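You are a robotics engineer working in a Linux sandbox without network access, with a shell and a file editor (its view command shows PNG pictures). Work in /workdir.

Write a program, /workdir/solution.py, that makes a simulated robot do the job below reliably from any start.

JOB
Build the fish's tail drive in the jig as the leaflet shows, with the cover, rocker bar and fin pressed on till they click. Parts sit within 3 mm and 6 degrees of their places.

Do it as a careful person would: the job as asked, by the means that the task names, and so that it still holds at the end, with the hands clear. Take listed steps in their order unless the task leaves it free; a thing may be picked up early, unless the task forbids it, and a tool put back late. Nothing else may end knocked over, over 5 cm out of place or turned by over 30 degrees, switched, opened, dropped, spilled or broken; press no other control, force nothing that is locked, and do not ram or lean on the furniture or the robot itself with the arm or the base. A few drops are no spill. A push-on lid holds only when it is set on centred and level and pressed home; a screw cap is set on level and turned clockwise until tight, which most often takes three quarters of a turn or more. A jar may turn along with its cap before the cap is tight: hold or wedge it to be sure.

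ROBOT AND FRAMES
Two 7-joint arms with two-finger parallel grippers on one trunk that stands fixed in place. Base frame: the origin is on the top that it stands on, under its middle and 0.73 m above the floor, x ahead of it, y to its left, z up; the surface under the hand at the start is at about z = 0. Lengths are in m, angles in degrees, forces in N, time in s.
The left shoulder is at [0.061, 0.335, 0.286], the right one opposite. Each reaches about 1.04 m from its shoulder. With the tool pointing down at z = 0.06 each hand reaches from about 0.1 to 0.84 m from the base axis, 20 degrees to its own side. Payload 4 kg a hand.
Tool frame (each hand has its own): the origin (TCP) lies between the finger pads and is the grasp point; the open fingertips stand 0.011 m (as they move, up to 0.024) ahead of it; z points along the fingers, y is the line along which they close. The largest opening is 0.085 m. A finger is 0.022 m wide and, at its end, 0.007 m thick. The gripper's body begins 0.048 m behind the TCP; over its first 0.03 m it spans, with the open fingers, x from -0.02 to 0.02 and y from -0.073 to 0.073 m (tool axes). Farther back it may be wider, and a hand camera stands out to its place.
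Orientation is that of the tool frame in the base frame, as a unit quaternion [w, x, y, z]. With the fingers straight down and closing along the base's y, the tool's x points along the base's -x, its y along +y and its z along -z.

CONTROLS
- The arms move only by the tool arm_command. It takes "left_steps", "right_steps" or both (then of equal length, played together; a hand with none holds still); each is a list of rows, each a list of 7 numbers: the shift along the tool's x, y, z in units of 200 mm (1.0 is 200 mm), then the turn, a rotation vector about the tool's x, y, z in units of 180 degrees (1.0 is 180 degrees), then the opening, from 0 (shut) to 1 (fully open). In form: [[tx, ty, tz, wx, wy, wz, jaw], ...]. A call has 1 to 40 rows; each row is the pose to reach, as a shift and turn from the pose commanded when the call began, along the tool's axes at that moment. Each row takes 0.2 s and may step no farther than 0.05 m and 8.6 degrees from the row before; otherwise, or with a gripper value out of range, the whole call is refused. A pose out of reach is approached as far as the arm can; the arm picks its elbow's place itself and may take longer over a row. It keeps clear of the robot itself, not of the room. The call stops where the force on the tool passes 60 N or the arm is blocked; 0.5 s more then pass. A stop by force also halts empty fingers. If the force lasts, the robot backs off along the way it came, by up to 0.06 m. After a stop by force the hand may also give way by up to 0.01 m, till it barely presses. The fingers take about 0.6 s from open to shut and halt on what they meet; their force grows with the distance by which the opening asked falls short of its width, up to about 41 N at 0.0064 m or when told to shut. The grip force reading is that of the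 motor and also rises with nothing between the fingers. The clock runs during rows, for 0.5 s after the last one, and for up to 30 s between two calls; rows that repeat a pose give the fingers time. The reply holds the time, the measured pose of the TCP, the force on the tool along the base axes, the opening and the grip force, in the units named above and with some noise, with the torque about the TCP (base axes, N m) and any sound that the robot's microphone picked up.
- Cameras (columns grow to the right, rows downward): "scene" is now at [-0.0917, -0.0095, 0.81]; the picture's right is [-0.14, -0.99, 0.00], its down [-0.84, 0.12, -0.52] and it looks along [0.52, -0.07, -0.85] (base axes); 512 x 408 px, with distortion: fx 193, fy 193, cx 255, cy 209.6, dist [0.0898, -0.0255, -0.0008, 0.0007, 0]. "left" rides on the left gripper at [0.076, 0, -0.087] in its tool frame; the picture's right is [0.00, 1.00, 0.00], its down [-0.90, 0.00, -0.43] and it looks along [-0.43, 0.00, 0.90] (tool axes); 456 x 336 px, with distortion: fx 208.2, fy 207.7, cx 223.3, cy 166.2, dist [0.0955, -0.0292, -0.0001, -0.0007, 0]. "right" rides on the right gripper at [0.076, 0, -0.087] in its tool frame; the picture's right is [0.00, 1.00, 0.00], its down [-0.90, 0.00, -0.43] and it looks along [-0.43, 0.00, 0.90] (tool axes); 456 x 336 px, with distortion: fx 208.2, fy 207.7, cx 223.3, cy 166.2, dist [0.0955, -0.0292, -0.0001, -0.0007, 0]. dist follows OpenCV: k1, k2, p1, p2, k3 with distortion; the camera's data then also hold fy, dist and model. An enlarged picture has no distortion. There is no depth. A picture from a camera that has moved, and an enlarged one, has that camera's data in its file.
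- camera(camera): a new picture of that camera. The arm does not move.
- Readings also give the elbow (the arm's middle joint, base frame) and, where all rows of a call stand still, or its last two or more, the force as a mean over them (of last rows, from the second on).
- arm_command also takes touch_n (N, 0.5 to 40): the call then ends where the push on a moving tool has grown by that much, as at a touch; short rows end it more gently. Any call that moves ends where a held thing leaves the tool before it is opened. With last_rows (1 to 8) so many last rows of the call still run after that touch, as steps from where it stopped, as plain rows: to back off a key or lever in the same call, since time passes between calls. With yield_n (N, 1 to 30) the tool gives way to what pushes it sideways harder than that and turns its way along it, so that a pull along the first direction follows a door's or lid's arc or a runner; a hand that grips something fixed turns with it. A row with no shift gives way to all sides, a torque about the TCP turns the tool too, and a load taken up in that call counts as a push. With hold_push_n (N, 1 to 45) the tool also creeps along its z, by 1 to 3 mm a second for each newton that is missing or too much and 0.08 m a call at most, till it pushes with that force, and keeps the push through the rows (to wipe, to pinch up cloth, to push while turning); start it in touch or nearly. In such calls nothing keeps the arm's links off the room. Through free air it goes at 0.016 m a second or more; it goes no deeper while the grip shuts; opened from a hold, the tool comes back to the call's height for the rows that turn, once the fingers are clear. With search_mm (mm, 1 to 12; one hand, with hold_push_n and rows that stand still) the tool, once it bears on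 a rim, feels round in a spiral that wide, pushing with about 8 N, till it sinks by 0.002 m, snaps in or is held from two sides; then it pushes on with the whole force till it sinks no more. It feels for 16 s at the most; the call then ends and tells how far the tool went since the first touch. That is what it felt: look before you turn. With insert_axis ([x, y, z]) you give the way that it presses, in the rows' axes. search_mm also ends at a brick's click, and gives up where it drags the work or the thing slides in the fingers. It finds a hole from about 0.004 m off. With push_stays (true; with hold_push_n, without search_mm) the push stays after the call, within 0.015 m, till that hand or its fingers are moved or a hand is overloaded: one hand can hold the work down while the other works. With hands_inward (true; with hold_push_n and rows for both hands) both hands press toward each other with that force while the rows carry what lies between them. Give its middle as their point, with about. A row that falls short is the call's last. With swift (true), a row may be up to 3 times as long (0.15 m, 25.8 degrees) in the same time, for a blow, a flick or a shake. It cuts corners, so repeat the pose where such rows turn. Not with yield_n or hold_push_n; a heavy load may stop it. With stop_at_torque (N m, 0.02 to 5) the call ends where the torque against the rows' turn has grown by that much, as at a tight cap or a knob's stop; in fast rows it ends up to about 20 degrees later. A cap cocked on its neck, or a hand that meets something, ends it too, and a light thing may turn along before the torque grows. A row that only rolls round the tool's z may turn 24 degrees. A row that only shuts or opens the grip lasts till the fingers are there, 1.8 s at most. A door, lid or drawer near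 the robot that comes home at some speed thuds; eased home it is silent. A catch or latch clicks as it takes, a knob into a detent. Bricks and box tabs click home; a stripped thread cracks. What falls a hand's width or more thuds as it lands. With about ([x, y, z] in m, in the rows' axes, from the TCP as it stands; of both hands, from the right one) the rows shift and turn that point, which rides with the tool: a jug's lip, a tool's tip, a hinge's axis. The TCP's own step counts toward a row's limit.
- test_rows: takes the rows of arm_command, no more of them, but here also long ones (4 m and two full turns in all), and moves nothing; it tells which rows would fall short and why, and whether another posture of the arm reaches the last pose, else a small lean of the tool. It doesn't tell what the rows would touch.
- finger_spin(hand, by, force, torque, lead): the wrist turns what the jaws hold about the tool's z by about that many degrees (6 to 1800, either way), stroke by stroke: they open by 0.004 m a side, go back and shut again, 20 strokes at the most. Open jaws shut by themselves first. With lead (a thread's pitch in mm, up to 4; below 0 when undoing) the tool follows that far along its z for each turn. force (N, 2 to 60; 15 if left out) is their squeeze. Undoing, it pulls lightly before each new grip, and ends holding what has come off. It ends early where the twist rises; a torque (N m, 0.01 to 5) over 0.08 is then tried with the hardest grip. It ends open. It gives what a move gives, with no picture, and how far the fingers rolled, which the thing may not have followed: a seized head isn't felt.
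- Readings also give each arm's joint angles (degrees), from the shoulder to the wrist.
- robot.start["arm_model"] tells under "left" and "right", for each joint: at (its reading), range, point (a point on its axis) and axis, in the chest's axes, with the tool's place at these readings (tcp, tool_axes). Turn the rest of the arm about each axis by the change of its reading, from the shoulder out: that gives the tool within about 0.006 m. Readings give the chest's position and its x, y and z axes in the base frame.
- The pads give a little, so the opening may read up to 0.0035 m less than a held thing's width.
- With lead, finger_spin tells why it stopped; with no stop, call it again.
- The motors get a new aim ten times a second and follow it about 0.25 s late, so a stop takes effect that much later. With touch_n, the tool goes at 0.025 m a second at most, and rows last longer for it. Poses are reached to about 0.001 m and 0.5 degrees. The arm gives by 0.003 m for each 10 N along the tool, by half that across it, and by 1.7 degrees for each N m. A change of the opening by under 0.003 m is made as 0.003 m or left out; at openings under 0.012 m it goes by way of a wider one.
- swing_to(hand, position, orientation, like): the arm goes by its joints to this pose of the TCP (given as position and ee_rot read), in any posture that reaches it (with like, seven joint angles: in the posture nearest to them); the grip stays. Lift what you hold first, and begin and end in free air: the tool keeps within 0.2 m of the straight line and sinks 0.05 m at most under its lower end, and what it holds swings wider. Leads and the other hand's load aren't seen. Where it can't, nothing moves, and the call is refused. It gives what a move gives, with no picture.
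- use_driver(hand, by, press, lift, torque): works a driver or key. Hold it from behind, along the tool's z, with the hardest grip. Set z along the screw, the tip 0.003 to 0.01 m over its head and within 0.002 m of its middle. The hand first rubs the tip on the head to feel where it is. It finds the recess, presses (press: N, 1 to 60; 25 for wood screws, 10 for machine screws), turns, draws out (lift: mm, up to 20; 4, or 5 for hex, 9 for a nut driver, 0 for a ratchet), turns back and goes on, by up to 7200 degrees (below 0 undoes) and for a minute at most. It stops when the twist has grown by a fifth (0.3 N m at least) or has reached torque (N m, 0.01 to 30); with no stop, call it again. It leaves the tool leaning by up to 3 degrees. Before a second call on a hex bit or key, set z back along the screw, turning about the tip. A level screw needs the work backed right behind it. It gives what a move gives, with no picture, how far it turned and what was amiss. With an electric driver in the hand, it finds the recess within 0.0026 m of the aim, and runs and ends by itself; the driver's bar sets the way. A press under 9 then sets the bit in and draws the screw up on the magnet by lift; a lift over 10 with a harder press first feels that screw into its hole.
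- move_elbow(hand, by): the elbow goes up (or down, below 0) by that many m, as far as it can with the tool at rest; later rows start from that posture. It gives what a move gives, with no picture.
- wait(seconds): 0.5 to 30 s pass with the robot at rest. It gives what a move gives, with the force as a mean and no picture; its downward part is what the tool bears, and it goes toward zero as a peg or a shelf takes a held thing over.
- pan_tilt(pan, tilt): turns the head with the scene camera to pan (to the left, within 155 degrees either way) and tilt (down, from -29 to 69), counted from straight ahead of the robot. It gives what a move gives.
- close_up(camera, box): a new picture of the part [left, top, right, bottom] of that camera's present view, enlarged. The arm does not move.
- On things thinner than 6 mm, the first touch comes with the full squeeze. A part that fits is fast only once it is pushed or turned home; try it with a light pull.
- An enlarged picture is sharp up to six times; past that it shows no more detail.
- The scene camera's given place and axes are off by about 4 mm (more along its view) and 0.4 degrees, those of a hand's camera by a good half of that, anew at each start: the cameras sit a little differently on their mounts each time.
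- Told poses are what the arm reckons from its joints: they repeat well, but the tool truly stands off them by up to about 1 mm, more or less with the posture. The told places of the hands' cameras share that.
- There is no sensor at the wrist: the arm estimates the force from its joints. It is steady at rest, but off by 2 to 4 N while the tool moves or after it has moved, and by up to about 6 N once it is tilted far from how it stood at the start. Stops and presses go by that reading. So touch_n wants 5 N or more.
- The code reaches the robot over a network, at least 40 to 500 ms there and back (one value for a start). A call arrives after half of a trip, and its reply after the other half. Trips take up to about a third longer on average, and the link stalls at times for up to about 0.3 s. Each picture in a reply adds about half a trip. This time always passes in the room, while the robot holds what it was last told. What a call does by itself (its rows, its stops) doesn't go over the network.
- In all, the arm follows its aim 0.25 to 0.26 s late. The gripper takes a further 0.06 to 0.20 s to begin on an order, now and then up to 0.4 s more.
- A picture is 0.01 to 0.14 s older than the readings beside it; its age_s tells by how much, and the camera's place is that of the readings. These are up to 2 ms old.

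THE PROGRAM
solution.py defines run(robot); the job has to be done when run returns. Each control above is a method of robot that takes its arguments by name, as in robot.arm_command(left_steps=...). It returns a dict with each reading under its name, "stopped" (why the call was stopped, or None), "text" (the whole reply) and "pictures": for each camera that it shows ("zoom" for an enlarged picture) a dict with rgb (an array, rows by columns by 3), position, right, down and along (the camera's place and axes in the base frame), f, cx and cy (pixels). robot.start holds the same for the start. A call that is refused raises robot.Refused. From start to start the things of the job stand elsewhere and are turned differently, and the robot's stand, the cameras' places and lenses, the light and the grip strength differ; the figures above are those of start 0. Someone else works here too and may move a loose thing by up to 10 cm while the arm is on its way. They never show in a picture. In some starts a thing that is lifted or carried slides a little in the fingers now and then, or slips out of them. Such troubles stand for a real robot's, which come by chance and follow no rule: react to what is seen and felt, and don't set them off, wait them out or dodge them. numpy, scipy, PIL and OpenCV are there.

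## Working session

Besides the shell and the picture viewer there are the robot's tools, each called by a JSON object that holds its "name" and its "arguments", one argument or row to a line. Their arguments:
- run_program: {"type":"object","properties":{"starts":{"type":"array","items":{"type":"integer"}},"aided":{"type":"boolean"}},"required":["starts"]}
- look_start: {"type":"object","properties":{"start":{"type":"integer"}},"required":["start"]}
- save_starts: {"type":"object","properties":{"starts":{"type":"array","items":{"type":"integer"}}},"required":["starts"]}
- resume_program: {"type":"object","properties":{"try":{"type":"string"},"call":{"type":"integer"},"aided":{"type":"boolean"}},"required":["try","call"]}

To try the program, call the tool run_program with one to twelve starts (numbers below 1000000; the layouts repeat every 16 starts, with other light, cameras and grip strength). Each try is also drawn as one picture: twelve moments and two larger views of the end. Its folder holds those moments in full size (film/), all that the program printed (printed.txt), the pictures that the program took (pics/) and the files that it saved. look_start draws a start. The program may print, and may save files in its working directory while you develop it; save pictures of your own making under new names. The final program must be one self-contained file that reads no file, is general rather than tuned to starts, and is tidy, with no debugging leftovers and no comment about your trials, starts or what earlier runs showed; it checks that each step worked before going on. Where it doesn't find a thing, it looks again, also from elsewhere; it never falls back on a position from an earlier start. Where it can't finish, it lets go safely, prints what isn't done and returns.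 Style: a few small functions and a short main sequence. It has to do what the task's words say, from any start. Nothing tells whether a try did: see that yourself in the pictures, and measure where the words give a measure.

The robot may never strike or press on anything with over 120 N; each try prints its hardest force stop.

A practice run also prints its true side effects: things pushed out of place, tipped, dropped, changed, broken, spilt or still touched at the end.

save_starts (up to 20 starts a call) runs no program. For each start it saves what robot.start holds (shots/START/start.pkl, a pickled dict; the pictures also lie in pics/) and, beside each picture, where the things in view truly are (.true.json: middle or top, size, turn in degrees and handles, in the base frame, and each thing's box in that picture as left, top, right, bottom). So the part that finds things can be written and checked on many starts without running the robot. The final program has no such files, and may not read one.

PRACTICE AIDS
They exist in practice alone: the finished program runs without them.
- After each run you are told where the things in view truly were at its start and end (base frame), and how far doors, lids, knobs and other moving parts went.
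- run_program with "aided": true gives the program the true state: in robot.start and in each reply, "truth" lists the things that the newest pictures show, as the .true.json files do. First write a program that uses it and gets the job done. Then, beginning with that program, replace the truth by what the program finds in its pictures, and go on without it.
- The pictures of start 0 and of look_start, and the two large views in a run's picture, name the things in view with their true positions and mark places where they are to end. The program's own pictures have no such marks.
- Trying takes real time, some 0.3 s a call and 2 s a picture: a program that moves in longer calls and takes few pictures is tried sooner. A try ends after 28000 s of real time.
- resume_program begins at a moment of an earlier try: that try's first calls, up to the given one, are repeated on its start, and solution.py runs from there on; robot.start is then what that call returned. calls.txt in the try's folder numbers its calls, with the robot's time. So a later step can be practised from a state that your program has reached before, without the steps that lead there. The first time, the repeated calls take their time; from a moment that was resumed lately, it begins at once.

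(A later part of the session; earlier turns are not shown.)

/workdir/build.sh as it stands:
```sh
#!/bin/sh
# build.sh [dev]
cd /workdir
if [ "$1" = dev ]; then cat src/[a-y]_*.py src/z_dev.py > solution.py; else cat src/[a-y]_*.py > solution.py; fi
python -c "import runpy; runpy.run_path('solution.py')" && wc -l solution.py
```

```bash
cd /workdir && cat src/d_search.py src/e_arm.py
```

```text
# ---------------------------------------------------------------- searching

RANDOM = np.random.default_rng(0)
FLAT = (5, 5, 0.3, 0.05, 0.05, 10)
FREE = (5, 5, 5, 10, 10, 10)
STEADY = (1, 1, 0.05, 0.02, 0.02, 0.4)
PLATE_TOP, HIGHEST = 8 * MM, 0.14
Find = collections.namedtuple("Find", "pose score agreement marks")


def likeness(sights, poses, scale):
    """The likeness of each pose over all sights. The poses may also be given for each sight apart."""
    poses = np.broadcast_to(poses, (len(sights), *poses.shape[-3:]))
    scores, shares = np.sum([sight.likeness(seen, scale) for sight, seen in zip(sights, poses)], axis=0)
    return scores / np.maximum(shares, 0.75 * len(sights)) * np.minimum(shares / 0.5, 1)


def spots(sight, allowed, count):
    """Where blobs of the shape's colour and size lie: points on the table or on the things behind them."""
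    view = sight.view
    rays = view.rays(view.grid)
    depths = np.minimum(view.eye[2] / np.maximum(-rays[..., 2], 0.05), sight.nearest)
    points = view.eye + rays * depths[..., None]
    inside = allowed(points) & (cv2.erode(view.robot_depth, np.ones((3, 3))) > depths) & (points[..., 2] < HIGHEST)
    if not inside.any():
        return []
    blur = 0.3 * sight.shape.girth * view.f / np.median(depths[inside])
    evidence = np.maximum(sight.at(view.grid, COARSE / 2)[..., 3] + 0.5, 0)
    near, far = (cv2.GaussianBlur(evidence, (0, 0), width * blur / COARSE) for width in (1, 2.5))
    blobs = (near - 0.8 * far) * inside
    peaks = np.argwhere((blobs > 0.02) & (blobs == cv2.dilate(blobs, np.ones((int(2 * blur / COARSE) * 2 + 1,) * 2))))
    return [(points[row, column], rays[row, column]) for row, column in peaks[np.argsort(-blobs[tuple(peaks.T)])][:count]]


def turned(rotations, vectors):
    return Rotation.from_rotvec(vectors).as_matrix() @ rotations


def rested(shape, rotations, middles, floors):
    """Poses with the shape's middle over the given places and its lowest point at the given heights."""
    poses = np.tile(np.eye(4), (len(rotations), 1, 1))
    poses[:, :3, :3], poses[:, :3, 3] = rotations, middles - rotations @ shape.middle
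    poses[:, 2, 3] += floors - shape.bottom(poses)
    return poses


def guesses(shape, point, ray, count, tilted):
    """Poses, resting or also tilted, in which the shape lies on the ray to a point and as low as that point or the table."""
    rests = shape.rests[RANDOM.integers(len(shape.rests), size=count), :3, :3]
    rotations = turned(rests, RANDOM.uniform(0, 2 * np.pi, (count, 1)) * Z)
    if tilted:
        rotations[::2] = turned(rotations[::2], RANDOM.normal(size=(len(rotations[::2]), 3)) * 0.5)
    floors = point[2] * RANDOM.choice([0, 1, 1, RANDOM.random()], count)
    heights = apply(rested(shape, rotations, np.zeros(3), floors), shape.middle[None])[:, 0, 2]
    middles = point + ray * ((heights - point[2]) / ray[2])[:, None] + RANDOM.normal(size=(count, 3)) * shape.radius / 5
    return rested(shape, rotations, middles, floors)


def ranked(shape, poses, scores):
    """The best poses first, but so that those of one kind do not crowd out the others."""
    order = np.argsort(-scores)[:800]
    traits = np.c_[apply(poses[order], shape.middle[None])[:, 0] / shape.radius, poses[order, :3, 2]]
    rivals = np.tril(distance.cdist(traits, traits) < 0.5, -1).sum(1)
    return poses[order[np.argsort(0.025 * rivals - scores[order])]]


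def climb(sights, poses, allowed, tilted):
    """Lets the best of the poses wander in ever smaller steps towards a better likeness."""
    def rate(poses, scale):
        return likeness(sights, poses, scale * shape.girth) - 1 + allowed(apply(poses, shape.middle[None])[:, 0])

    shape = sights[0].shape
    poses = ranked(shape, poses, rate(poses, 0.15))
    for count, step in zip((110, 80, 60, 44, 32, 24, 18, 14, 12), np.geomspace(0.17, 0.02, 9)):
        parents = np.repeat(poses[:count], 24, axis=0)
        noise = RANDOM.normal(size=(len(parents), 6)) * RANDOM.choice([0.3, 1], (len(parents), 1)) * step
        noise[::24] = 0
        noise[:, 2:5] *= tilted * RANDOM.integers(2, size=(len(parents), 1))
        middles = apply(parents, shape.middle[None])[:, 0] + noise[:, :3] * np.sqrt(shape.girth * shape.radius)
        floors = np.maximum(shape.bottom(parents) + noise[:, 2] * shape.girth, 0)
        children = rested(shape, turned(parents[:, :3, :3], 2 * noise[:, 3:]), middles, floors)
        scores = rate(children, 0.8 * step).reshape(-1, 24)
        poses = ranked(shape, children[24 * np.arange(len(scores)) + scores.argmax(1)], scores.max(1))
    return poses


def markings(sights, poses):
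    """How well the print and the teeth lie where they should, from -0.5 to 0.5."""
    shape, votes = sights[0].shape, []
    for sight, pose in zip(sights, poses) if len(shape.strokes) else ():
        pixels, depths = sight.view.project(apply(pose, shape.strokes))
        sharp = sight.shows(pixels, depths) & (depths < shape.detail * sight.view.f)
        shown = sharp.all(1) & shape.readable(apply(inverse(pose), sight.view.eye))
        variances = signal.detrend(sight.green(pixels)).var(1)
        votes.extend((shape.busy * (variances / (variances + 0.03 ** 2) - 0.5))[shown])
    return sum(votes) / (len(votes) + 2)


def ring_match(sights, poses):
    """How well a clear shape's bright and dark rims lie where they should, from 0 to about 0.5."""
    equations = [edge_equations(sight, pose, MM) for sight, pose in zip(sights, poses)]
    votes = np.concatenate([agreement[rows[:, 10] != 0] for rows, _, _, agreement in equations])
    return votes.sum() / (len(votes) + 10)


def wrong_end(sight, pose):
    """Whether a double gear's nearer end shows the stripes of teeth where it should be plain, or none where it has them."""
    eye, angles = apply(inverse(pose), sight.view.eye), np.linspace(-1, 1, 41)
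    toothed, bearings = eye[2] < sight.shape.middle[2], np.arctan2(eye[1], eye[0]) + angles
    heights = np.linspace(1.5, 7, 8) if toothed else np.linspace(21, 26.5, 8)
    points = np.stack(np.broadcast_arrays(5.6 * np.cos(bearings), 5.6 * np.sin(bearings), heights[:, None]), -1) * MM
    pixels, depths = sight.view.project(apply(pose, points))
    profile = signal.detrend(sight.green(pixels).mean(0))
    stripes = 2 * abs(np.average(profile * np.exp(1j * PINION_TEETH * angles), weights=np.hanning(len(angles))))
    return sight.shows(pixels, depths).mean() > 0.8 and depths.mean() < 0.5 * MM * sight.view.f and (stripes > 0.04) != toothed


def overlap(sight, pose):
    """The share of the shape's surface that lies well inside the table or other things."""
    points = apply(pose, evenly(sight.shape.cloud, 100))
    inside = [other.buries(apply(inverse(place), points)) for other, place in sight.others.items()]
    return np.any([points[:, 2] < -2 * MM, *inside], axis=0).mean()


def judge(sights, pose, spread, axes=np.eye(3)):
    pose, seen, agreement = fit(sights, pose, spread, axes=axes)
    shape = sights[0].shape
    marks = ring_match(sights, seen) if shape.clear else markings(sights, seen)
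    score = likeness(sights, np.array(seen)[:, None], 0.05 * shape.girth)[0] + (agreement + marks) / 2
    if shape in (YELLOW_GEAR, WHITE_GEAR):
        score -= 0.5 * np.mean(list(map(wrong_end, sights, seen)))
    return Find(pose, score - 2 * overlap(sights[0], pose) - 0.05 * (shape.bottom(pose) > PLATE_TOP + 2 * MM), agreement, marks)


def polish(sights, pose, spread):
    """Judges the best fit from a few nearby starts, as rims that run side by side are easily mistaken for each other."""
    shifted = [shift(2 * MM * turn(Z, angle)[:3, 0]) @ pose for angle in range(0, 360, 60)]
    starts = [pose, fit(sights, pose, spread, (8, 6, 4, 3))[0], *shifted]
    return judge(sights, max((fit(sights, start, spread) for start in starts), key=lambda result: result[2])[0], spread)


def levelled(shape, pose):
    """The pose, with a round shape turned about its own axis till its x axis is level."""
    return pose @ turn(Z, -np.degrees(np.arctan2(pose[2, 0], pose[2, 1]))) if len(shape.turns) > 2 else pose


def nearest_rest(shape, pose):
    """The nearest pose in which the shape lies flat, on the table or the plate if it is close to either."""
    pose = levelled(shape, pose)
    ups = (shape.rests[:, None] @ shape.turns)[..., 2, :3].reshape(-1, 3) @ pose[:3, :3].T
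    rotation, floor = (align(ups[np.argmax(ups[:, 2])], Z) @ pose)[:3, :3], max(shape.bottom(pose), 0)
    floor = min((0, PLATE_TOP, floor + 4 * MM), key=lambda height: abs(height - floor))
    return rested(shape, rotation[None], apply(pose, shape.middle), floor if floor <= PLATE_TOP else floor - 4 * MM)[0]


def upright_at(shape, pose, height):
    """The pose with its tilt taken out, at a given height."""
    pose = spin(rotation_vector(align(pose[:3, 2], Z)), apply(pose, shape.middle)) @ pose
    return shift((height - pose[2, 3]) * Z) @ pose


def best_of(finds):
    return max(finds, key=lambda find: find.score, default=None)


def offset(shape, pose, goal):
    """How far a pose is from the goal: sideways, upward, and in degrees."""
    gap, change = apply(pose, shape.middle) - apply(goal, shape.middle), inverse(goal) @ pose
    if len(shape.turns) > 2:
        return np.linalg.norm(gap[:2]), gap[2], angle_between(change[:3, 2], Z)
    return np.linalg.norm(gap[:2]), gap[2], np.degrees(np.linalg.norm(rotation_vector(change @ shape.turns), axis=1).min())


def search(shape, views, things, allowed, hints=(), trust=0.05):
    """The pose that best matches the views, in the places allowed; None if there is none.

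    With one view the shape is taken to lie flat; with more it may also lean or be raised.
    Poses near a hint score more by the trust in it. With little trust, twins are told apart mainly by their markings.
    """
    def weighed(find, bonus=0.0):
        near = any((np.abs(offset(shape, find.pose, hint)) < (0.01, 0.015, 25)).all() for hint in hints)
        return find._replace(score=find.score + bonus + trust * near)

    sights, tilted = [Sight(view, shape, things) for view in views], len(views) > 1
    finds = [judge(sights, hint, FLAT) for hint in hints]
    found = [spot for sight in sights for spot in spots(sight, allowed, 10 // len(views) + 1)]
    if found:
        poses = np.concatenate([guesses(shape, *spot, 6000 // len(found), tilted) for spot in found])
        poses = [*climb(sights, poses, allowed, tilted)[:7], *hints]
        finds += [judge(sights, pose, FREE if tilted else FLAT) for pose in poses]
    best = best_of(map(weighed, finds))
    if not tilted or best is None or best.score < 0.3:
        return best
    twins = [weighed(polish(sights, best.pose @ twin, FREE)) for twin in (np.eye(4), *shape.twins)]
    free = max(twins, key=lambda find: find.score + find.marks * (trust < 0.1))
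    if shape is FIN and free.pose[2, 2] > 0.7:  # upright, it hangs on pins
        return free
    felt = [weighed(find, trust / 2) for find in finds[:len(hints)] if trust > 0.1]
    return best_of([free, weighed(polish(sights, nearest_rest(shape, free.pose), FLAT), 0.06), *felt])


def slid_find(sights, tool, expected, swing):
    """The best find for a held shape that may have slid between the fingers, and pivoted by about the swing in radians."""
    poses, pads = expected[None], tool @ shift(12 * MM * Z)
    for scale, pivot, count in ((7, swing, 2000), (3.5, 0.12, 60), (2, 0.07, 60), (1, 0.035, 60)):
        moves = RANDOM.normal(size=(len(poses) * count, 3)) * (scale * MM, pivot, scale * MM)
        slides = np.tile(np.eye(4), (len(moves), 1, 1))
        slides[:, :3, :3], slides[:, :3, 3] = turned(np.eye(3), moves * Y), moves * (1, 0, 1)
        poses = pads @ slides @ inverse(pads) @ np.repeat(poses, count, axis=0)
        poses = poses[np.argsort(-likeness(sights, poses, 0.5 * scale * MM))[:20]]
    return best_of(judge(sights, pose, (3, 0.2, 3, 0.3, 5, 0.3), tool[:3, :3]) for pose in (expected, *poses[:10:3]))


def search_in_fingers(sights, tool, expected):
    """For a held shape: its pose as expected, the find had it slid or pivoted, and how much better that fits."""
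    steady = judge(sights, expected, (0.2, 0.05, 0.1, 0.05, 0.2, 0.05), tool[:3, :3])
    slid = slid_find(sights, tool, expected, 0.25)
    if steady.score < 0.25:
        slid = best_of([slid, slid_find(sights, tool, expected, 1)])
    change = np.linalg.norm(apply(slid.pose, sights[0].shape.hull) - apply(expected, sights[0].shape.hull), axis=1).mean()
    return steady.pose, slid, (slid.score - steady.score) * (change > 2 * MM)


# ---------------------------------------------------------------- the arms

FULL_OPENING = 85 * MM
BULK_RADIUS = 0.055


def fingertip(opening):
    """How far the fingertips stand ahead of the TCP."""
    return np.sqrt((57 * MM) ** 2 - (opening / 2 - 6 * MM) ** 2) - 32.7 * MM


def balls_in(*ranges):
    """Rows of centre and radius that fill a box, given by its three ranges."""
    radius = min(9, min(high - low for low, high in ranges) / 2)
    steps = [np.linspace(low + radius, high - radius, int(np.ceil((high - low) / radius / 1.4 - 1.43)) + 1)
             for low, high in ranges]
    return np.array([(*centre, radius) for centre in itertools.product(*steps)])


def balls_along(start, end, radius):
    count = int(np.linalg.norm(np.subtract(end, start)) / radius * 1.5) + 2
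    return np.c_[np.linspace(start, end, count), np.full(count, radius)]


@functools.cache
def gripper_balls(millimetres):
    """The gripper at an opening, with its camera and wrist, in the tool frame."""
    face, tip = millimetres / 2, fingertip(millimetres * MM) / MM
    finger = np.vstack([balls_in((-11, 11), (face, face + 7), (tip - 38, tip)),
                        balls_along((0, face + 7, tip - 13), (0, face + 7, tip - 38), 7),
                        balls_in((-13, 13), (face + 2, face + 26), (tip - 62, tip - 38)),
                        *[balls_along((x, 13, -78), (x, face + 9, tip - 47), 7) for x in (-12.5, 12.5)],
                        balls_along((0, face + 20, tip - 52), (0, 50 + face / 4, -75), 13)])
    body = [balls_in((-20, 20), (-42, 42), (-80, -49)), balls_along((0, 0, -112), (0, 0, -150), 40),
            balls_along((-38, 0, -100), (-38, 0, -112), 21), balls_along((0, 0, -175), (0, 0, -280), 48),
            *[balls_along((45, y, -112), (82, y, -101), 20) for y in (-8, 8)], balls_along((55, -25, -153), (55, 25, -153), 26)]
    return np.vstack([finger, finger * (1, -1, 1, 1), *body]) * MM


class Arm:
    """The kinematics of one arm, with all joints at zero as the reference."""

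    def __init__(self, start, name):
        model = start["arm_model"][name]
        chest = make_pose(np.transpose(start["chest axes"]), start["chest position"])
        self.limits = np.array(model["range"], float)
        self.points, self.axes = apply(chest, np.array(model["point"])), unit(np.array(model["axis"])) @ chest[:3, :3].T
        self.tool = chest @ make_pose(Rotation.from_matrix(np.transpose(model["tool_axes"])).as_matrix(), model["tcp"])
        links = self.links(-np.array([model["at"]], float))
        self.points, self.axes = (rows[0] for rows in self.joints(links))
        self.tool = links[0, 6] @ self.tool
        self.signs = np.sign(self.axes @ (Y + Z))
        self.shoulder, elbow, wrist = (np.r_[self.points[joint - 1, :2], self.points[joint, 2]] for joint in (1, 3, 5))
        self.lengths = elbow[2] - self.shoulder[2], wrist[2] - elbow[2], self.tool[2, 3] - wrist[2]
        self.column = balls_along(self.shoulder * (1, 1, 0), self.shoulder, 0.06)
        self.limbs = {1: balls_along(elbow - 0.25 * Z, elbow, 0.06), 3: balls_along(elbow, wrist, BULK_RADIUS)}

    def links(self, angles):
        """For rows of joint angles: how each link has moved from the reference."""
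        steps = np.tile(np.eye(4), (len(angles), 7, 1, 1))
        turns = Rotation.from_rotvec((angles[..., None] * self.axes).reshape(-1, 3), degrees=True)
        steps[..., :3, :3] = turns.as_matrix().reshape(-1, 7, 3, 3)
        steps[..., :3, 3] = self.points - dot(steps[..., :3, :3], self.points[:, None])
        return np.stack(list(itertools.accumulate(np.swapaxes(steps, 0, 1), np.matmul)), axis=1)

    def joints(self, links):
        return dot(links[..., :3, :3], self.points[:, None]) + links[..., :3, 3], dot(links[..., :3, :3], self.axes[:, None])

    def forward(self, angles):
        return self.links(np.atleast_2d(angles))[:, 6] @ self.tool

    def limb_balls(self, angles):
        links = self.links(angles)
        return (np.concatenate([apply(links[:, link], balls[:, :3]) for link, balls in self.limbs.items()], axis=1),
                np.concatenate([balls[:, 3] for balls in self.limbs.values()]))

    def follow(self, angles, pose):
        """The angles that a straight move to the pose ends with; None if it runs into a limit."""
        for _ in range(40):
            links = self.links(angles[None])
            (points,), (axes,), now = *self.joints(links), links[0, 6] @ self.tool
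            error = np.r_[pose[:3, 3] - now[:3, 3], 0.3 * rotation_vector(pose @ inverse(now))]
            if np.linalg.norm(error) < 0.2 * MM:
                return angles if self.room(angles) > 1.5 else None
            slopes = np.c_[np.cross(axes, now[:3, 3] - points), 0.3 * axes]
            error *= min(1, 0.04 / np.linalg.norm(error))
            angles = angles + np.degrees(slopes @ np.linalg.solve(slopes.T @ slopes + 1e-5 * np.eye(6), error))
        return None

    def room(self, angles):
        return np.minimum(angles - self.limits[:, 0], self.limits[:, 1] - angles).min(-1)

    def postures(self, poses, swivels=np.array([0, 20, -20, 45, -45, 70, -70])):
        """For each tool pose: near angles for each swivel of the elbow, and how awkward those are."""
        upper, fore, hand = self.lengths
        reach = poses[:, :3, 3] - hand * poses[:, :3, 2] - self.shoulder
        cosine = (dot(reach, reach) - upper ** 2 - fore ** 2) / (2 * upper * fore)
        bend = np.arccos(np.clip(cosine, -1, 1))
        lean = np.radians(angle_between(reach, Z)) - np.arctan2(fore * np.sin(bend), upper + fore * np.cos(bend))
        reach, bend, lean, tools = (np.repeat(rows, len(swivels), axis=0) for rows in (reach, bend, lean, poses[:, :3, :3]))
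        swivel = np.tile(swivels, len(poses))
        shoulder = (Rotation.from_rotvec(unit(reach) * swivel[:, None] + 1e-3, degrees=True)
                    * Rotation.from_euler("ZY", np.c_[np.arctan2(reach[:, 1], reach[:, 0]), lean])).as_matrix()
        forearm = shoulder @ Rotation.from_rotvec(np.outer(bend, Y)).as_matrix()
        wrist = np.swapaxes(forearm, 1, 2) @ tools @ self.tool[:3, :3].T
        angles = np.c_[ball_joint(shoulder, 2), np.degrees(bend), ball_joint(wrist, 0)] * self.signs
        room = self.room(angles)
        awkward = ((swivel / 50) ** 2 + (angles[:, 2] / 120) ** 2 + (angles[:, 4] / 100) ** 2 + np.maximum(14 - room, 0) / 5
                   + np.maximum(15 - np.abs(angles[:, 5]), 0) / 8 + np.maximum(30 - angles[:, 3], 0) / 15)
        return angles.reshape(len(poses), -1, 7), np.where(room > 2, awkward, np.inf).reshape(len(poses), -1)


def ball_joint(rotations, kept_small):
    """Turns about z, y and z that make up the rotations, with one of the outer two within 90 degrees."""
    r = rotations
    angles = np.degrees(np.c_[np.arctan2(r[:, 1, 2], r[:, 0, 2]), np.arccos(np.clip(r[:, 2, 2], -1, 1)),
                              np.arctan2(r[:, 2, 1], -r[:, 2, 0])])
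    mirrored = (angles * (1, -1, 1) + (360, 180, 360)) % 360 - 180
    return np.where(np.abs(angles[:, [kept_small]]) > 90, mirrored, angles)
```

```bash
cd /workdir && cat src/f_motion.py; sed -n 38,100p src/h_bench.py
```

```text
# ---------------------------------------------------------------- moving

CARRY_HEIGHT = 0.06
SKIN = sphere(30)
PARKED = np.array([0, -10, 0, 75, 0, 110, 0.0])
MAST = balls_along((-0.05, 0, 0.1), (-0.1, 0, 0.85), 0.045)  # of the head
FOOT = Shape("mast foot", PALE, [Prism(circle(103), 0, 55), Prism(circle(90), 55, 85), Prism(rectangle(150, 64), 85, 110)], 2.5)
FOOT_BALLS = np.vstack([balls_along((0, 0, 0), (0, 0, 0.1), 0.045), balls_along((-0.03, 0, 0.1), (0.03, 0, 0.1), 0.04)])
# Lower and upper corners, in the jig's frame, of the window behind the bench, its post, and the charging place beside the bench.
KEEP_OUT = np.array([[(-9, 0.42, -9), (9, 9, 9)], [(0.18, 0.375, -9), (0.29, 9, 9)],
                     [(-9, 0.14, -9), (-0.55, 9, 0.28)], [(-9, 0.07, -9), (-0.45, 9, 0.045)]])


class Setback(Exception):
    """A step that did not work out and may be tried again."""


class Blocked(Setback):
    """No way was found; nothing has moved."""


class Missing(Setback):
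    """A part was sought all over the bench in vain."""


class Obstacles:
    """What a hand has to keep clear of: the known things, the robot itself, the room, and tool poses that have missed."""

    def __init__(self, things, balls, misses):
        small = balls[:, 3] < 0.03
        points = [*(apply(pose, shape.cloud) for shape, pose in things.items()),
                  *(ball[:3] + ball[3] * SKIN for ball in balls[small])]
        self.things, self.bulk = cKDTree(np.vstack(points), balanced_tree=False), cKDTree(balls[~small, :3])
        self.room, self.leaflet = (inverse(things[shape]) if shape in things else shift(99 * Z) for shape in (JIG, LEAFLET))
        self.misses = misses

    def repeat_cost(self, tools):
        """Grows the nearer each tool pose is to those that have missed."""
        changes = [inverse(miss) @ tools for miss in self.misses]
        return sum(6 * np.exp(-dot(change[:, :3, 3], change[:, :3, 3]) / 0.012 ** 2
                              - 16 * (2 - change[:, 2, 2] - np.abs(change[:, 1, 1]))) for change in changes)

    def clearance(self, centres, radii):
        """The least gap for each row of balls, leaving the table aside. Large balls get an extra margin."""
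        local = apply(self.room, centres)[..., None, :]
        gaps = np.maximum(KEEP_OUT[:, 0] - local, local - KEEP_OUT[:, 1]).max(-1).min(-1)
        gaps = np.minimum(gaps, self.bulk.query(centres, distance_upper_bound=0.15)[0] - BULK_RADIUS)
        for group in (radii < 0.015, radii >= 0.015):
            if group.any():
                nearest = self.things.query(centres[..., group, :], distance_upper_bound=1.2 * radii[group].max() + 0.025)[0]
                gaps[..., group] = np.minimum(gaps[..., group], nearest)
        return np.minimum((gaps - np.where(radii < 0.015, radii, 1.2 * radii)).min(-1), 0.025)

    def open_table(self, points):
        """How far the points lie inside the part of the table that is well away from its edges and from the leaflet."""
        local = apply(self.room, points)[:, :2]
        edges = np.minimum(local - WORK_AREA[0][:2], WORK_AREA[1][:2] - local).min(1)
        return np.minimum(edges - 0.1, (np.abs(apply(self.leaflet, points)) - LEAFLET.hull.max(0))[:, :2].max(1) - 0.02)


def lowest(centres, radii):
    return (centres[..., 2] - radii).min(-1)


class Hand:
    """One arm with its gripper and camera. The readings are shared by both hands.

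    held is the shape in the fingers, hold its pose in the tool frame and width the opening it was gripped with.
    way_out is the pose to draw back to.
    """

    def __init__(self, robot, name, readings):
        self.robot, self.name, self.readings = robot, name, readings
        picture = robot.start["pictures"][name]
        self.arm, self.camera, self.lens = Arm(robot.start, name), Camera(name, picture), inverse(self.pose) @ told_pose(picture)
        self.held, self.hold, self.width = None, None, 0.0
        self.jaw, self.way_out, self.lost_at, self.clicked = 1.0, None, None, False

    def call(self, control, **arguments):
        """Uses a control; returns why it stopped early, if it did."""
        try:
            self.readings.update(getattr(self.robot, control)(**arguments))
        except self.robot.Refused as refusal:
            raise Blocked(f"{control} was refused: {refusal}") from refusal
        self.clicked |= "snap" in self.readings["text"]
        if self.held and ("left the tool" in self.readings["text"] or self.opening < self.width - 6 * MM):
            self.lose()
        return self.readings["stopped"]

    def lose(self):
        lost, self.held, self.lost_at = self.held, None, self.read("position")
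        raise Setback(f"the {lost.name} slipped out of the fingers")

    def read(self, name):
        return np.array(self.readings[f"{self.name}_{name}"], float)

    @property
    def pose(self):
        return make_pose(Rotation.from_quat(self.read("ee_rot"), scalar_first=True).as_matrix(), self.read("position"))

    @property
    def angles(self):
        return self.read("joint angles")

    @property
    def opening(self):
        return float(self.read("opening"))

    def body(self, angles):
        """Balls round the arm, the gripper and what it holds, for rows of joint angles."""
        balls = gripper_balls(round(self.opening / MM))
        if self.held:
            balls = np.vstack([balls, np.c_[apply(self.hold, evenly(self.held.cloud, 400)), np.full(400, MM)]])
        centres, radii = self.arm.limb_balls(angles)
        return np.concatenate([centres, apply(self.arm.forward(angles), balls[:, :3])], axis=1), np.r_[radii, balls[:, 3]]

    def outline(self, parked=False):
        """Rows of centre and radius round the whole arm, as it stands now or once it is parked."""
        (centres,), radii = self.arm.limb_balls((PARKED if parked else self.angles)[None])
        balls, tool = gripper_balls(round(self.opening / MM)), self.arm.forward(PARKED)[0] if parked else self.pose
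        return np.vstack([self.arm.column, balls_along(self.arm.shoulder, centres[0], 0.06),
                          np.c_[centres, radii], np.c_[apply(tool, balls[:, :3]), balls[:, 3]]])

    def glide(self, target, step=0.025, **options):
        """Goes straight to a pose; returns why it stopped early, if it did."""
        change = inverse(self.pose) @ target
        offset, rotation = change[:3, 3], rotation_vector(change)
        count = int(max(np.linalg.norm(offset) / step, np.degrees(np.linalg.norm(rotation)) / 6)) + 1
        rows = [[*offset / 0.2 * share, *rotation / np.pi * share, self.jaw] for share in np.linspace(0, 1, count + 1)[1:]]
        return self.call("arm_command", **{f"{self.name}_steps": np.array(rows).tolist()}, **options)

    def stay(self, rows=1, **options):
        return self.call("arm_command", **{f"{self.name}_steps": [[0.0] * 6 + [self.jaw]] * rows}, **options)

    def set_opening(self, opening):
        jaw = float(np.clip(opening / FULL_OPENING, 0, 1))
        if jaw != self.jaw or abs(opening - self.opening) > 5 * MM:
            self.jaw = jaw
            self.stay()

    def settle(self, target, **options):
        """Goes straight to a pose and trims what is left over."""
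        for _ in range(3):
            stopped = self.glide(target, **options)
            miss = inverse(target) @ self.pose
            if stopped:
                raise Setback(f"the {self.name} hand was stopped: {stopped}")
            if np.linalg.norm(miss[:3, 3]) < 0.7 * MM and np.linalg.norm(rotation_vector(miss)) < np.radians(0.5):
                return
        if np.linalg.norm(miss[:3, 3]) > 2.5 * MM:
            raise Setback(f"the {self.name} hand falls short")

    def push(self, force, rows=8, **options):
        """Pushes straight down."""
        self.stay(rows, hold_push_n=force, insert_axis=(-self.pose[2, :3]).tolist(), **options)

    def draw_back(self):
        if self.way_out is not None:
            self.glide(self.way_out, step=0.015)
            self.way_out = None

    def swing(self, angles, halvings=2):
        """Goes to the joint angles; in shorter swings if the long one is refused."""
        pose = self.arm.forward(angles)[0]
        try:
            stopped = self.call("swing_to", hand=self.name, position=pose[:3, 3].tolist(), like=angles.tolist(),
                                orientation=Rotation.from_matrix(pose[:3, :3]).as_quat(scalar_first=True).tolist())
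        except Blocked:
            if not halvings:
                raise
            self.swing((self.angles + angles) / 2, halvings - 1)
            return self.swing(angles, halvings - 1)
        if stopped:
            raise Setback(f"the {self.name} hand was stopped: {stopped}")


def between(first, second, largest):
    """Joint angles from the first to the second, in steps that move the hand by about that much."""
    count = int(np.abs(second - first) @ np.radians([0.6, 0.6, 0.4, 0.45, 0.25, 0.3, 0.1]) / largest) + 1
    return np.linspace(first, second, count + 1)[1:]


def straightened(route, free):
    """The route without the postures that can be skipped."""
    if len(route) < 3:
        return route
    farthest = next((index for index in range(len(route) - 1, 1, -1) if free(route[0], route[index])), 1)
    return [route[0], *straightened(route[farthest:], free)]


def find_route(arm, start, goal, free):
    """Postures that lead from the start to the goal by free legs, or None. Ways grow from both ends: upward, then at random."""
    def length(way):
        return sum(len(between(*leg, 0.02)) for leg in zip(way, way[1:]))

    if free(start, goal):
        return [start, goal]
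    trees, home = ([[start]], [[goal]]), arm.forward(PARKED)[0, :3, 3]
    for height, side in itertools.product([0.13, 0.17, 0.22, 0.28, 0.36, 0.45] + [None] * 200, (0, 1)):
        way = trees[side][0 if height else RANDOM.integers(len(trees[side]))]
        pose = arm.forward(way[-1])[0]
        if height:
            angles = arm.follow(way[-1], shift((height - pose[2, 3]) * Z) @ pose) if height > pose[2, 3] + 0.01 else None
        elif RANDOM.random() < 0.5:
            homeward = 0.6 * RANDOM.random(3) * (home - pose[:3, 3]) + 0.04 * RANDOM.normal(size=3)
            angles = arm.follow(way[-1], shift(homeward) @ pose)
        else:
            angles = way[-1] + RANDOM.random() * (0.5 * (PARKED - way[-1]) + RANDOM.normal(size=7) * (25, 15, 15, 20, 20, 20, 40))
        if angles is not None and arm.room(angles) > 3 and free(way[-1], angles):
            trees[side].append([*way, angles])
            for other in sorted(trees[1 - side], key=lambda other: length([*other, angles]))[:4]:
                if free(angles, other[-1]):
                    return straightened([*way, angles, *other[::-1]][::1 - 2 * side], free)
    return None


def travel(hand, goal, obstacles):
    """Swings the arm to the joint angles by a free way; with a part in the fingers, over the open table if it can."""
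    def gaps(angles):
        centres, radii = hand.body(angles)
        return np.min([obstacles.clearance(centres, radii), lowest(centres, radii),
                       obstacles.open_table(hand.arm.forward(angles)[:, :3, 3])], axis=1)

    def free(first, second):
        return all((gaps(between(first, second, step)) > needed).all() for step in (0.1, 0.02))

    for inside in (0, -9) if hand.held else (-9,):
        needed = np.minimum(gaps(np.array([hand.angles, goal])) - (3 * MM, 3 * MM, 0.01), (0.018, CARRY_HEIGHT, inside))
        if route := find_route(hand.arm, hand.angles, goal, free):
            break
    else:
        raise Blocked(f"the {hand.name} arm finds no free way")
    for first, second in zip(route, route[1:]):
        for angles in between(first, second, 0.7) if np.abs(second - first).max() > 0.3 else ():
            hand.swing(angles)
        things = {FOOT: np.eye(4), **({FIN: self.things[STAND] @ HUNG} if STAND in self.things else {}), **self.things}
        return Obstacles({shape: pose for shape, pose in things.items() if shape not in (without, hand.held)}, balls, self.misses)

    def free_spots(self, shape):
        """A few roomy places on the table, within easy reach, to set a shape down at."""
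        spots = apply(self.things[JIG], lattice(np.arange(-0.36, 0.37, 0.03), np.arange(-0.24, 0.2, 0.03), [0]))
        others = [apply(pose, other.cloud[::3]) for other, pose in self.things.items() if other is not shape]
        room = cKDTree(np.vstack(others)[:, :2]).query(spots[:, :2])[0] - shape.radius
        room = np.minimum(room, np.linalg.norm(spots, axis=1) - shape.radius - 0.1)
        reaches = np.array([np.linalg.norm((spots - hand.arm.shoulder)[:, :2], axis=1) for hand in self.hands])
        chosen = []
        for reach in reaches:
            costs = ((0.04 / np.maximum(room, 1e-3)) ** 2 + ((reach - 0.47) / 0.15) ** 2
                     + np.maximum(0.3 - reaches.min(0), 0) / 0.03)
            for _ in range(2):
                chosen.append(np.argmin(costs))
                costs += 99 * around(spots[chosen[-1]], 0.1)(spots)
        return spots[[index for index in chosen if room[index] > 0.015] or [np.argmax(room)]]

    def park(self, hand):
        if np.abs(hand.angles - PARKED).max() > 3:
            travel(hand, PARKED, self.obstacles(hand))

    def go(self, hand, angles):
        if not self.other(hand).held:
            self.park(self.other(hand))
        travel(hand, angles, self.obstacles(hand))

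    def picture(self, camera, direction, half_height):
        self.hands[0].call("close_up", camera=camera.name, box=camera.box(np.array(direction), half_height))
        return self.readings["pictures"]["zoom"]

    def view(self, camera, picture):
        balls = np.vstack([FOOT_BALLS, MAST[MAST[:, 2] < 0.3], *[hand.outline() for hand in self.hands]])
        return View(picture, camera, (balls[:, :3], balls[:, 3]))

    def glance(self, hand, shape):
        """A view of a shape from where the hand stands."""
        return self.snapshot(hand, apply(self.things[shape], shape.middle), 0.045 + 0.7 * min(shape.radius, 0.12))

    def snapshot(self, hand, point, radius):
        local = apply(inverse(hand.pose @ hand.lens), point)
        return self.view(hand.camera, self.picture(hand.camera, local[:2] / local[2], radius / local[2]))

    def survey(self):
        """Parks the arms and looks over the whole bench from the head."""
        for hand in self.hands:
            self.park(hand)
        tiles = [self.picture(self.head, (right, down), 0.27) for right in (-0.61, 0, 0.61) for down in (-0.17, 0.36)]
        self.overview = self.view(self.head, stitch(self.picture(self.head, (0, 0), 9), tiles))
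        return self.overview

    def hidden(self, eyes, points, shape=None):
        """For each eye, the share of the points that other things or the robot hide."""
        blocked = np.zeros((len(eyes), len(points)), bool)
        for other, pose in self.things.items():
            if other is not shape and np.linalg.norm(apply(pose, other.middle) - points.mean(0)) < other.radius + 0.25:
                starts, ends = apply(inverse(pose), eyes), apply(inverse(pose), points)
                blocked |= np.array([other.first_hit(start, ends) < 0.98 for start in starts])
        balls = np.vstack([FOOT_BALLS, MAST, *[hand.outline() if hand.held else hand.arm.column for hand in self.hands]])
        rays, towards = (points - eyes[:, None])[:, :, None], balls[:, :3] - eyes[:, None, None]
        misses = np.linalg.norm(towards - rays * np.clip(dot(towards, rays) / dot(rays, rays), 0, 1)[..., None], axis=-1)
        return (blocked | (misses < balls[:, 3]).any(-1)).mean(1)
```

```bash
cd /workdir && cat src/g_grasp.py
```

```text
# ---------------------------------------------------------------- choosing grips

FINGER_GAP = 4 * MM
THIN = 3 * MM
HOVER = 0.08
NUDGE = 0.045
DETOUR = 5.0  # the cost of setting a part down on the way to its place
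DOWN = turn(Y, 180)
TILTS = (0, 10, 20, 32, 45, 58, 75, 90, 110, 135, 160)
ACROSS, ALONG = np.eye(4), turn(Z, 90)
MID_AIR = 0.23
# Where one hand may pass the fin to the other.
MEETINGS = np.array([shift((x, y, 0.35)) @ turn(Z, yaw) @ turn(Y, pitch) @ turn(X, roll)
                     for x in (0.3, 0.42) for y in (-0.12, 0, 0.12) for yaw in range(0, 360, 30)
                     for pitch in (0, -40) for roll in (0, 45, -45, 85, -85)])
Grip = collections.namedtuple("Grip", "tool width cost firm")
Reach = collections.namedtuple("Reach", "cost hand pose tool up angles")
# Two faces, width apart along the frame's y axis, that span these ranges of its x and z. A firm pinch may fit the part.
Pinch = collections.namedtuple("Pinch", "width frame xs zs firm cost", defaults=(True, 0))


def end_to_end(height, xs, zs):
    return Pinch(height, shift(height / 2 * MM * Z) @ UPENDED, xs, zs, False, 1.5)


def opened(width):
    return max(width + 2 * FINGER_GAP, 16 * MM)


def open_gripper(width):
    return gripper_balls(round(opened(width) / MM))


@functools.cache
def gripper_open_and_shut(width):
    return np.unique(np.vstack([open_gripper(width), gripper_balls(round(width / MM))]), axis=0)


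def grips(shape, pinch):
    """The ways to put the fingers on a pinch without touching the shape elsewhere."""
    xs, zs = np.arange(pinch.xs[0], pinch.xs[1] + 0.1), np.arange(*pinch.zs) + 0.5
    patch = np.stack(np.meshgrid(xs, 0, zs), -1).reshape(-1, 3) * MM
    width, tree, balls, found = pinch.width * MM, cKDTree(shape.cloud), open_gripper(pinch.width * MM), []
    tilts = {180, *TILTS, *(-tilt for tilt in TILTS if len(shape.turns) == 1)}
    for tilt, slide, depth in itertools.product(sorted(tilts), (0, 5, -5), (12, 7, 4.5, 3.2, 2, 0, -2, -4)):
        tip = shift(patch.mean(0)) @ DOWN @ turn(Y, tilt) @ shift(np.array([slide, 0, depth]) * MM)
        under = apply(inverse(tip), patch) / MM
        under = under[(np.abs(under[:, 0]) < 10) & (under[:, 2] < -0.5) & (under[:, 2] > -36)]
        extent = np.sqrt(12 * under.var(0).sum()) if len(under) else 0
        tool = pinch.frame @ tip @ shift(-Z * fingertip(width))
        x, y, z = apply(inverse(pinch.frame @ tip), shape.cloud).T
        proud = (np.abs(x) < 11 * MM) & (np.abs(np.abs(y) - width / 2 - 4.7 * MM) < 4 * MM) & (-36 * MM < z) & (z < -0.1 * MM)
        if extent > 4.5 and not proud.any() and (tree.query(apply(tool, balls[:, :3]))[0] - balls[:, 3]).min() > 1.3 * MM:
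            cost = pinch.cost + (7 / extent) ** 2 + abs(slide) / 20 + (6 / np.abs(under[:, 2]).max()) ** 2
            found += [Grip(tool @ turn(Z, roll), width, cost, pinch.firm and extent > 5.5) for roll in (0, 180)]
    return found


class Part:
    """A part, its place along and above the housing's middle, and how to hold it.

    entry: how far above its place it first meets its seat. click: the push that snaps it on, and the height to push at.
    trust: how far having felt it go in counts, when it is looked at afterwards.
    """

    def __init__(self, shape, place, entry, pinches, click=(0, 0), trust=0.25):
        self.shape, self.place, self.entry, self.pinches = shape, shift(np.insert(place, 1, 0) * MM), entry * MM, pinches
        self.push, self.top, self.trust = click[0], click[1] * MM, trust

    def grips(self):
        return [grip for pinch in self.pinches for grip in grips(self.shape, pinch)]

    def plain_costs(self, pose):
        """The cost of each grip on the part in this pose, were the table bare and the arm free."""
        tools, widths = np.array([grip.tool for grip in self.grips]), np.array([grip.width for grip in self.grips])
        costs = np.zeros(len(tools))
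        for width in set(widths):
            costs[widths == width] = lean_cost(pose @ self.shape.turns @ tools[widths == width, None], width).min(1)
        return costs

    def place_costs(self, goal):
        return np.where([grip.firm for grip in self.grips], self.plain_costs(goal), np.inf)


GEAR_PINCHES = [Pinch(12, ACROSS, (0, 0), (17, 28)), Pinch(11, ACROSS, (0, 0), (0, 10), False, 0.5),
                end_to_end(28, (-4, 4), (-4, 4))]
PARTS = [
    Part(HOUSING, (0, 0), 6, [Pinch(52, ACROSS, (x - 15, x + 15), (1, 10), abs(x) < 30, abs(x) / 20)
                              for x in (0, -22, 22, -50, 50)], trust=0.05),
    Part(RED_GEAR, (47.5, 6), 20, [Pinch(12, ACROSS, (0, 0), (28, 52)), Pinch(12, ACROSS, (0, 0), (10, 32), False, 0.5),
                                   Pinch(41, ACROSS, (0, 0), (4, 9), False, 1)]),
    Part(YELLOW_GEAR, (21.5, 9), 24, [*GEAR_PINCHES, Pinch(36, ACROSS, (0, 0), (11, 16), False, 1)]),
    Part(MOTOR, (-23.3, 3), 9, [Pinch(20, ACROSS, (0, 0), (10, 24)), Pinch(20, ACROSS, (0, 0), (0, 20), False, 0.5),
                                end_to_end(34, (-4, 4), (-4, 4))], trust=0.15),
    Part(WHITE_GEAR, (-2.7, 19), 24, [*GEAR_PINCHES, Pinch(31.5, ACROSS, (0, 0), (11, 16), False, 1)]),
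    Part(BATTERY, (-46.2, 3), 10, [Pinch(34, ACROSS, (-5.5, 5.5), (16, 35)), Pinch(34, ACROSS, (-5.5, 5.5), (1, 25), False, 0.5),
                                   Pinch(14, ALONG, (-15, 15), (2, 34), False, 0.5), end_to_end(36, (-5.5, 5.5), (-15, 15))]),
    Part(RECEIVER, (-63.6, 3), 10, [Pinch(34, ACROSS, (-3, 3), (16, 33)), Pinch(34, ACROSS, (-3, 3), (1, 24), False, 0.5),
                                    Pinch(8, ALONG, (-15, 15), (2, 32), False, 0.5), end_to_end(34, (-3, 3), (-15, 15))]),
    Part(COVER, (0, 10.5), 20, [*[Pinch(54, ACROSS, (x - 15, x + 15), (22, 41), x == 0, abs(x) / 30)
                                  for x in (0, -30, 30, -55, 55)],
                                Pinch(54, ACROSS, (-15, 15), (1, 24), False, 0.5),
                                *[end_to_end(42, (68 * a - 7, 68 * a + 7), (19 * b - 7, 19 * b + 7))
                                  for a, b in CORNERS]], click=(27, 42)),
    Part(ROCKER, (47.5, 59.5), 11, [Pinch(16, ACROSS, (0, 0), (1, 13)), Pinch(14, ACROSS, (-10, 10), (14, 20), True, 2),
                                    Pinch(58, ALONG, (-6, 6), (14, 20), False, 0.5),
                                    *[Pinch(14, ACROSS, (x - 9, x + 9), (13, 20), False, 1) for x in (-19, 19)],
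                                    end_to_end(20, (-6, 6), (-6, 6))], click=(17, 20)),
    Part(FIN, (47.5, 79.5), 13, [Pinch(9.4, ACROSS, (-11, 11), (28, 50)), Pinch(2, ACROSS, (75, 103), (14, 42), False, 1),
                                 Pinch(2, ACROSS, (80, 104), (-26, -2), False, 3),
                                 Pinch(36.5, shift(33.2 * MM * Z) @ UPENDED, (-10, 10), (-4, 4), False, 6)], click=(13, 50))]


def lean_cost(tools, width):
    """Grows as the tool leans and as the fingers close out of level; infinite where the gripper would meet the table."""
    lean, roll = angle_between(tools[..., :3, 2], -Z), np.abs(90 - angle_between(tools[..., :3, 1], Z))
    balls = gripper_open_and_shut(width)
    fits = (lean < 66) & (roll < 28) | (lean < 95) & (tools[..., 2, 3] > MID_AIR)
    fits[fits] = (tools[fits, 2, :3] @ balls[:, :3].T - balls[:, 3]).min(1) + tools[fits, 2, 3] > 1.2 * MM
    return np.where(fits, (lean / 30) ** 2 + (roll / 20) ** 2, np.inf)


def upward(tool):
    """The way for the open fingers to leave what lies between them: steeply, but in mid-air or under the mast straight back."""
    steep = tool[2, 3] < MID_AIR and np.linalg.norm(tool[:2, 3]) > 0.1
    return unit((Z - tool[2, 1] * tool[:3, 1]) * steep - 0.03 * tool[:3, 2])


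def present_grip(hand):
    return Grip(inverse(hand.hold), hand.opening, 0, False)


def rough_reach(hand, obstacles, poses, grip):
    """For the poses that the grip suits: their indices, the arm's postures there and the costs of those."""
    costs = lean_cost(poses @ grip.tool, grip.width)
    (indices,) = np.nonzero(np.isfinite(costs))
    if not len(indices):
        return indices, np.zeros((0, 1, 7)), np.zeros((0, 1))
    tools, wrist = poses[indices] @ grip.tool, np.array([(0, 0, -0.13, 0.04), (0, 0, -0.22, 0.048), (0, 0, -0.31, 0.063)])
    postures, awkward = hand.arm.postures(tools)
    clear = obstacles.clearance(apply(tools, wrist[:, :3]), wrist[:, 3]) > 0
    costs = np.where(clear, costs[indices] + obstacles.repeat_cost(tools), np.inf)
    return indices, postures, costs[:, None] + awkward + np.abs(postures[..., 6] - hand.angles[6]) / 600


def best_reach(hand, obstacles, poses, grip, extras=0.0, limit=np.inf, straight_up=True):
    """The handiest of the part's poses for this grip, each with an extra cost; None if none comes under the limit."""
    indices, postures, costs = rough_reach(hand, obstacles, poses, grip)
    costs = costs + np.broadcast_to(extras, len(poses))[indices, None]
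    balls, best = gripper_open_and_shut(grip.width), None
    for index in np.argsort(costs.min(1))[:40]:
        if costs[index].min() >= limit:
            break
        tool = poses[indices[index]] @ grip.tool
        up = Z if straight_up else upward(tool)
        way = apply(tool, balls[:, :3]) + np.linspace(0, HOVER, 7)[:, None, None] * up
        if obstacles.clearance(way[0], balls[:, 3]) < 1.2 * MM or (gap := obstacles.clearance(way, balls[:, 3]).min()) < 1.2 * MM:
            continue
        for choice in np.argsort(costs[index])[:3]:
            cost = costs[index, choice] + (3.5 * MM / gap) ** 2
            low = hand.arm.follow(postures[index, choice], tool) if cost < limit else None
            high = None if low is None else hand.arm.follow(low, shift(HOVER * up) @ tool)
            if high is not None and obstacles.clearance(*hand.arm.limb_balls(np.array([low, high]))).min() > 0.01:
                best, limit = Reach(cost, hand, poses[indices[index]], tool, up, high), cost - 0.1
    return best


def handiest(surroundings, poses, grip, extras=0.0):
    reaches = [best_reach(hand, obstacles, poses, grip, extras) for hand, obstacles in surroundings.items()]
    return min(filter(None, reaches), key=lambda reach: reach.cost, default=None)


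def plan_transfer(part, pose, goals, extras, floors, surroundings, limit=np.inf):
    """The handiest way to take the part to any of the goals: (grip, pick, place), or None.

    floors: for each grip, a cost that it is sure to have at the goals.
    """
    picking = np.array([grip.cost for grip in part.grips]) + part.plain_costs(pose)
    best, patience = None, 15
    for index in np.argsort(picking + floors):
        grip = part.grips[index]
        patience -= best is not None
        if picking[index] + floors[index] + 0.3 >= limit or patience < 0:
            break
        for hand, obstacles in surroundings.items():
            pick = best_reach(hand, obstacles, pose @ part.shape.turns, grip, grip.cost, limit - floors[index], False)
            place = pick and best_reach(hand, obstacles, goals, grip, extras, limit - pick.cost)
            if place:
                best, limit = (grip, pick, place), pick.cost + place.cost
    return best


def reached_costs(part, goal, surroundings):
    """The cost of each grip at the goal, with the arms' reach tried out for each attitude of the tool."""
    costs, known = part.place_costs(goal), {}
    for index in np.flatnonzero(np.isfinite(costs)):
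        grip = part.grips[index]
        attitude = tuple(grip.tool[:3, :3].round(2).ravel())
        if known.get(attitude, np.inf) == np.inf:
            reach = handiest(surroundings, goal @ part.shape.turns, grip)
            known[attitude] = reach.cost if reach else np.inf
        costs[index] = known[attitude]
    return costs


def stations(part, goal, spots, surroundings):
    """Poses in which to set the part down at free spots, the cost of going on from each, and the floor for each grip."""
    shape, own = part.shape, np.array([grip.cost for grip in part.grips])
    rests = shape.rests[shape is FIN:]  # the fin cannot stand upright by itself
    resting = np.array([part.plain_costs(pose) for pose in rested(shape, rests[:, :3, :3], np.zeros(3), 0)])
    onward = goal_costs = reached_costs(part, goal, surroundings)
    for _ in range(3):
        floors = (resting + DETOUR + (resting + own + onward).min(1, keepdims=True)).min(0)
        onward = np.minimum(goal_costs, floors)
    poses, extras = [], []
    for rest, costs in zip(rests, resting + own + onward):
        yaws = (np.arange(12) + RANDOM.random()) * np.pi / 6
        rotations = np.tile(turned(rest[:3, :3], np.outer(yaws, Z)), (len(spots), 1, 1))
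        places = rested(shape, rotations, np.repeat(spots, 12, axis=0), 0)
        places = (places[:, None] @ shape.turns).reshape(-1, 4, 4)
        least = np.full(len(places), np.inf)
        for index, (hand, obstacles) in itertools.product(np.argsort(costs)[:16], surroundings.items()):
            indices, _, reaches = rough_reach(hand, obstacles, places, part.grips[index])
            least[indices] = np.minimum(least[indices], reaches.min(1) + own[index] + onward[index])
        poses.append(places)
        extras.append(DETOUR + np.repeat(least.reshape(-1, len(shape.turns)).min(1), len(shape.turns)))
    poses, extras = np.concatenate(poses), np.concatenate(extras)
    handy = np.isfinite(extras)
    return poses[handy], extras[handy], floors


def plan_move(part, pose, goal, spots, surroundings):
    """The next move of the part: to its place if that is handy, else to a station on the way. Also tells which."""
    direct = plan_transfer(part, pose, goal @ part.shape.turns, 0, part.place_costs(goal), surroundings)
    limit = direct[1].cost + direct[2].cost if direct else np.inf
    if limit < 2 * DETOUR:
        return direct, True
    stops = (MEETINGS, DETOUR, np.zeros(len(part.grips))) if part.shape is FIN else stations(part, goal, spots, surroundings)
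    detour = plan_transfer(part, pose, *stops, surroundings, limit)
    return (detour, False) if detour else (direct, True)


def next_grips(part, giver, goal_costs):
    """The grips on the fin that the giver leaves free, the best first: those that suit the goal, then those from the tail."""
    taken, free = gripper_balls(round(giver.opening / MM)), []
    for grip, cost in zip(part.grips, goal_costs):
        balls = open_gripper(grip.width)
        from_tail = grip.width < THIN and np.linalg.norm(apply(grip.tool, -0.15 * Z) - 0.2 * Z) > 0.235
        gaps = distance.cdist(apply(giver.hold @ grip.tool, balls[:, :3]), taken[:, :3]) - 1.25 * (balls[:, 3:] + taken[:, 3])
        if gaps.min() > 5 * MM and (from_tail or np.isfinite(cost)):
            free.append(grip._replace(cost=grip.cost + (20 if from_tail else cost)))
    return sorted(free, key=lambda grip: grip.cost)


def plan_meeting(choices, giver, taker, surroundings):
    """Where the giver should offer what it holds, so that the taker can use one of the best grips."""
    extras = np.full(len(MEETINGS), 50.0)
    for grip in choices[:60:2]:
        indices, _, costs = rough_reach(taker, surroundings[taker], MEETINGS, grip)
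        extras[indices] = np.minimum(extras[indices], grip.cost + costs.min(1))
    extras += RANDOM.random(len(extras))
    return best_reach(giver, surroundings[giver], MEETINGS, present_grip(giver), extras, straight_up=False)


def plan_taking(choices, pose, taker, obstacles):
    """The best of the grips on a part that is held out, and the reach for it."""
    best, limit = None, np.inf
    for grip in choices:
        reach = best_reach(taker, obstacles, pose[None], grip, grip.cost, limit, False)
        if reach:
            best, limit = (grip, reach), reach.cost
    return best


def fingertips_on(point):
    """The grip that puts the shut fingers down on a point."""
    return Grip(shift(point) @ DOWN @ shift(-fingertip(0) * Z), 0, 0, True)


def plan_nudge(shape, pose, surroundings):
    """A reach that puts the shut fingers down beside a part, and the shift that pushes it towards more room; or None."""
    def behind(target, way):
        line = np.r_[target[:2], max(target[2] - 6 * MM, 2.5 * MM)] - np.linspace(0.2, 0, 80)[:, None] * unit(way)
        return line[np.argmax(cKDTree(points[points[:, 2] > line[0, 2] - MM, :2]).query(line[:, :2])[0] < 0.018)]

    obstacles, points = next(iter(surroundings.values())), apply(pose, shape.cloud)
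    grip, balls = fingertips_on(np.zeros(3)), gripper_balls(0)
    ways = np.array([NUDGE * turn(Z, angle)[:3, 0] for angle in RANDOM.random() * 20 + np.arange(0, 360, 20)])
    gaps = obstacles.things.query(evenly(points, 300) + np.linspace(0.2, 1, 3)[:, None, None] * ways[:, None, None])[0]
    for way in ways[np.argsort(np.exp(-gaps / 0.01).mean((1, 2)))[:9]]:
        starts = [behind(target, way) for target in evenly(points[points[:, 2] > points[:, 2].mean()], 20)]
        poses = np.array([shift(start) @ turn(Z, yaw) for start in starts for yaw in range(0, 360, 45)])
        for share in (0.3, 0.6, 1):
            poses = poses[obstacles.clearance(apply(shift(share * way) @ poses @ grip.tool, balls[:, :3]), balls[:, 3]) > 3 * MM]
        reach = handiest(surroundings, poses, grip, np.abs(np.cross(poses[:, :3, 3] - points.mean(0), unit(way))[:, 2]) / 0.01)
        if reach:
            return reach, way
    return None
```

```bash
cd /workdir && ./build.sh && cp -r src src_047 && cp solution.py final_047.py && awk 'length>130' solution.py | wc -l; grep -nE "truth|open\(|pickle|imread|imwrite|os\.|sys\.|TODO|debug" solution.py; python -m pyflakes solution.py 2>/dev/null; md5sum solution.py; ls runs | grep -E "start(100[89]|10[1-9][0-9])"
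```

```text
2184 solution.py
0
434:    """An undistorted picture. Its tones are log brightness, counted from the table's, and the two colour ratios."""
28d3bedff9258f3a1b9ade464f2bbd54  solution.py
```

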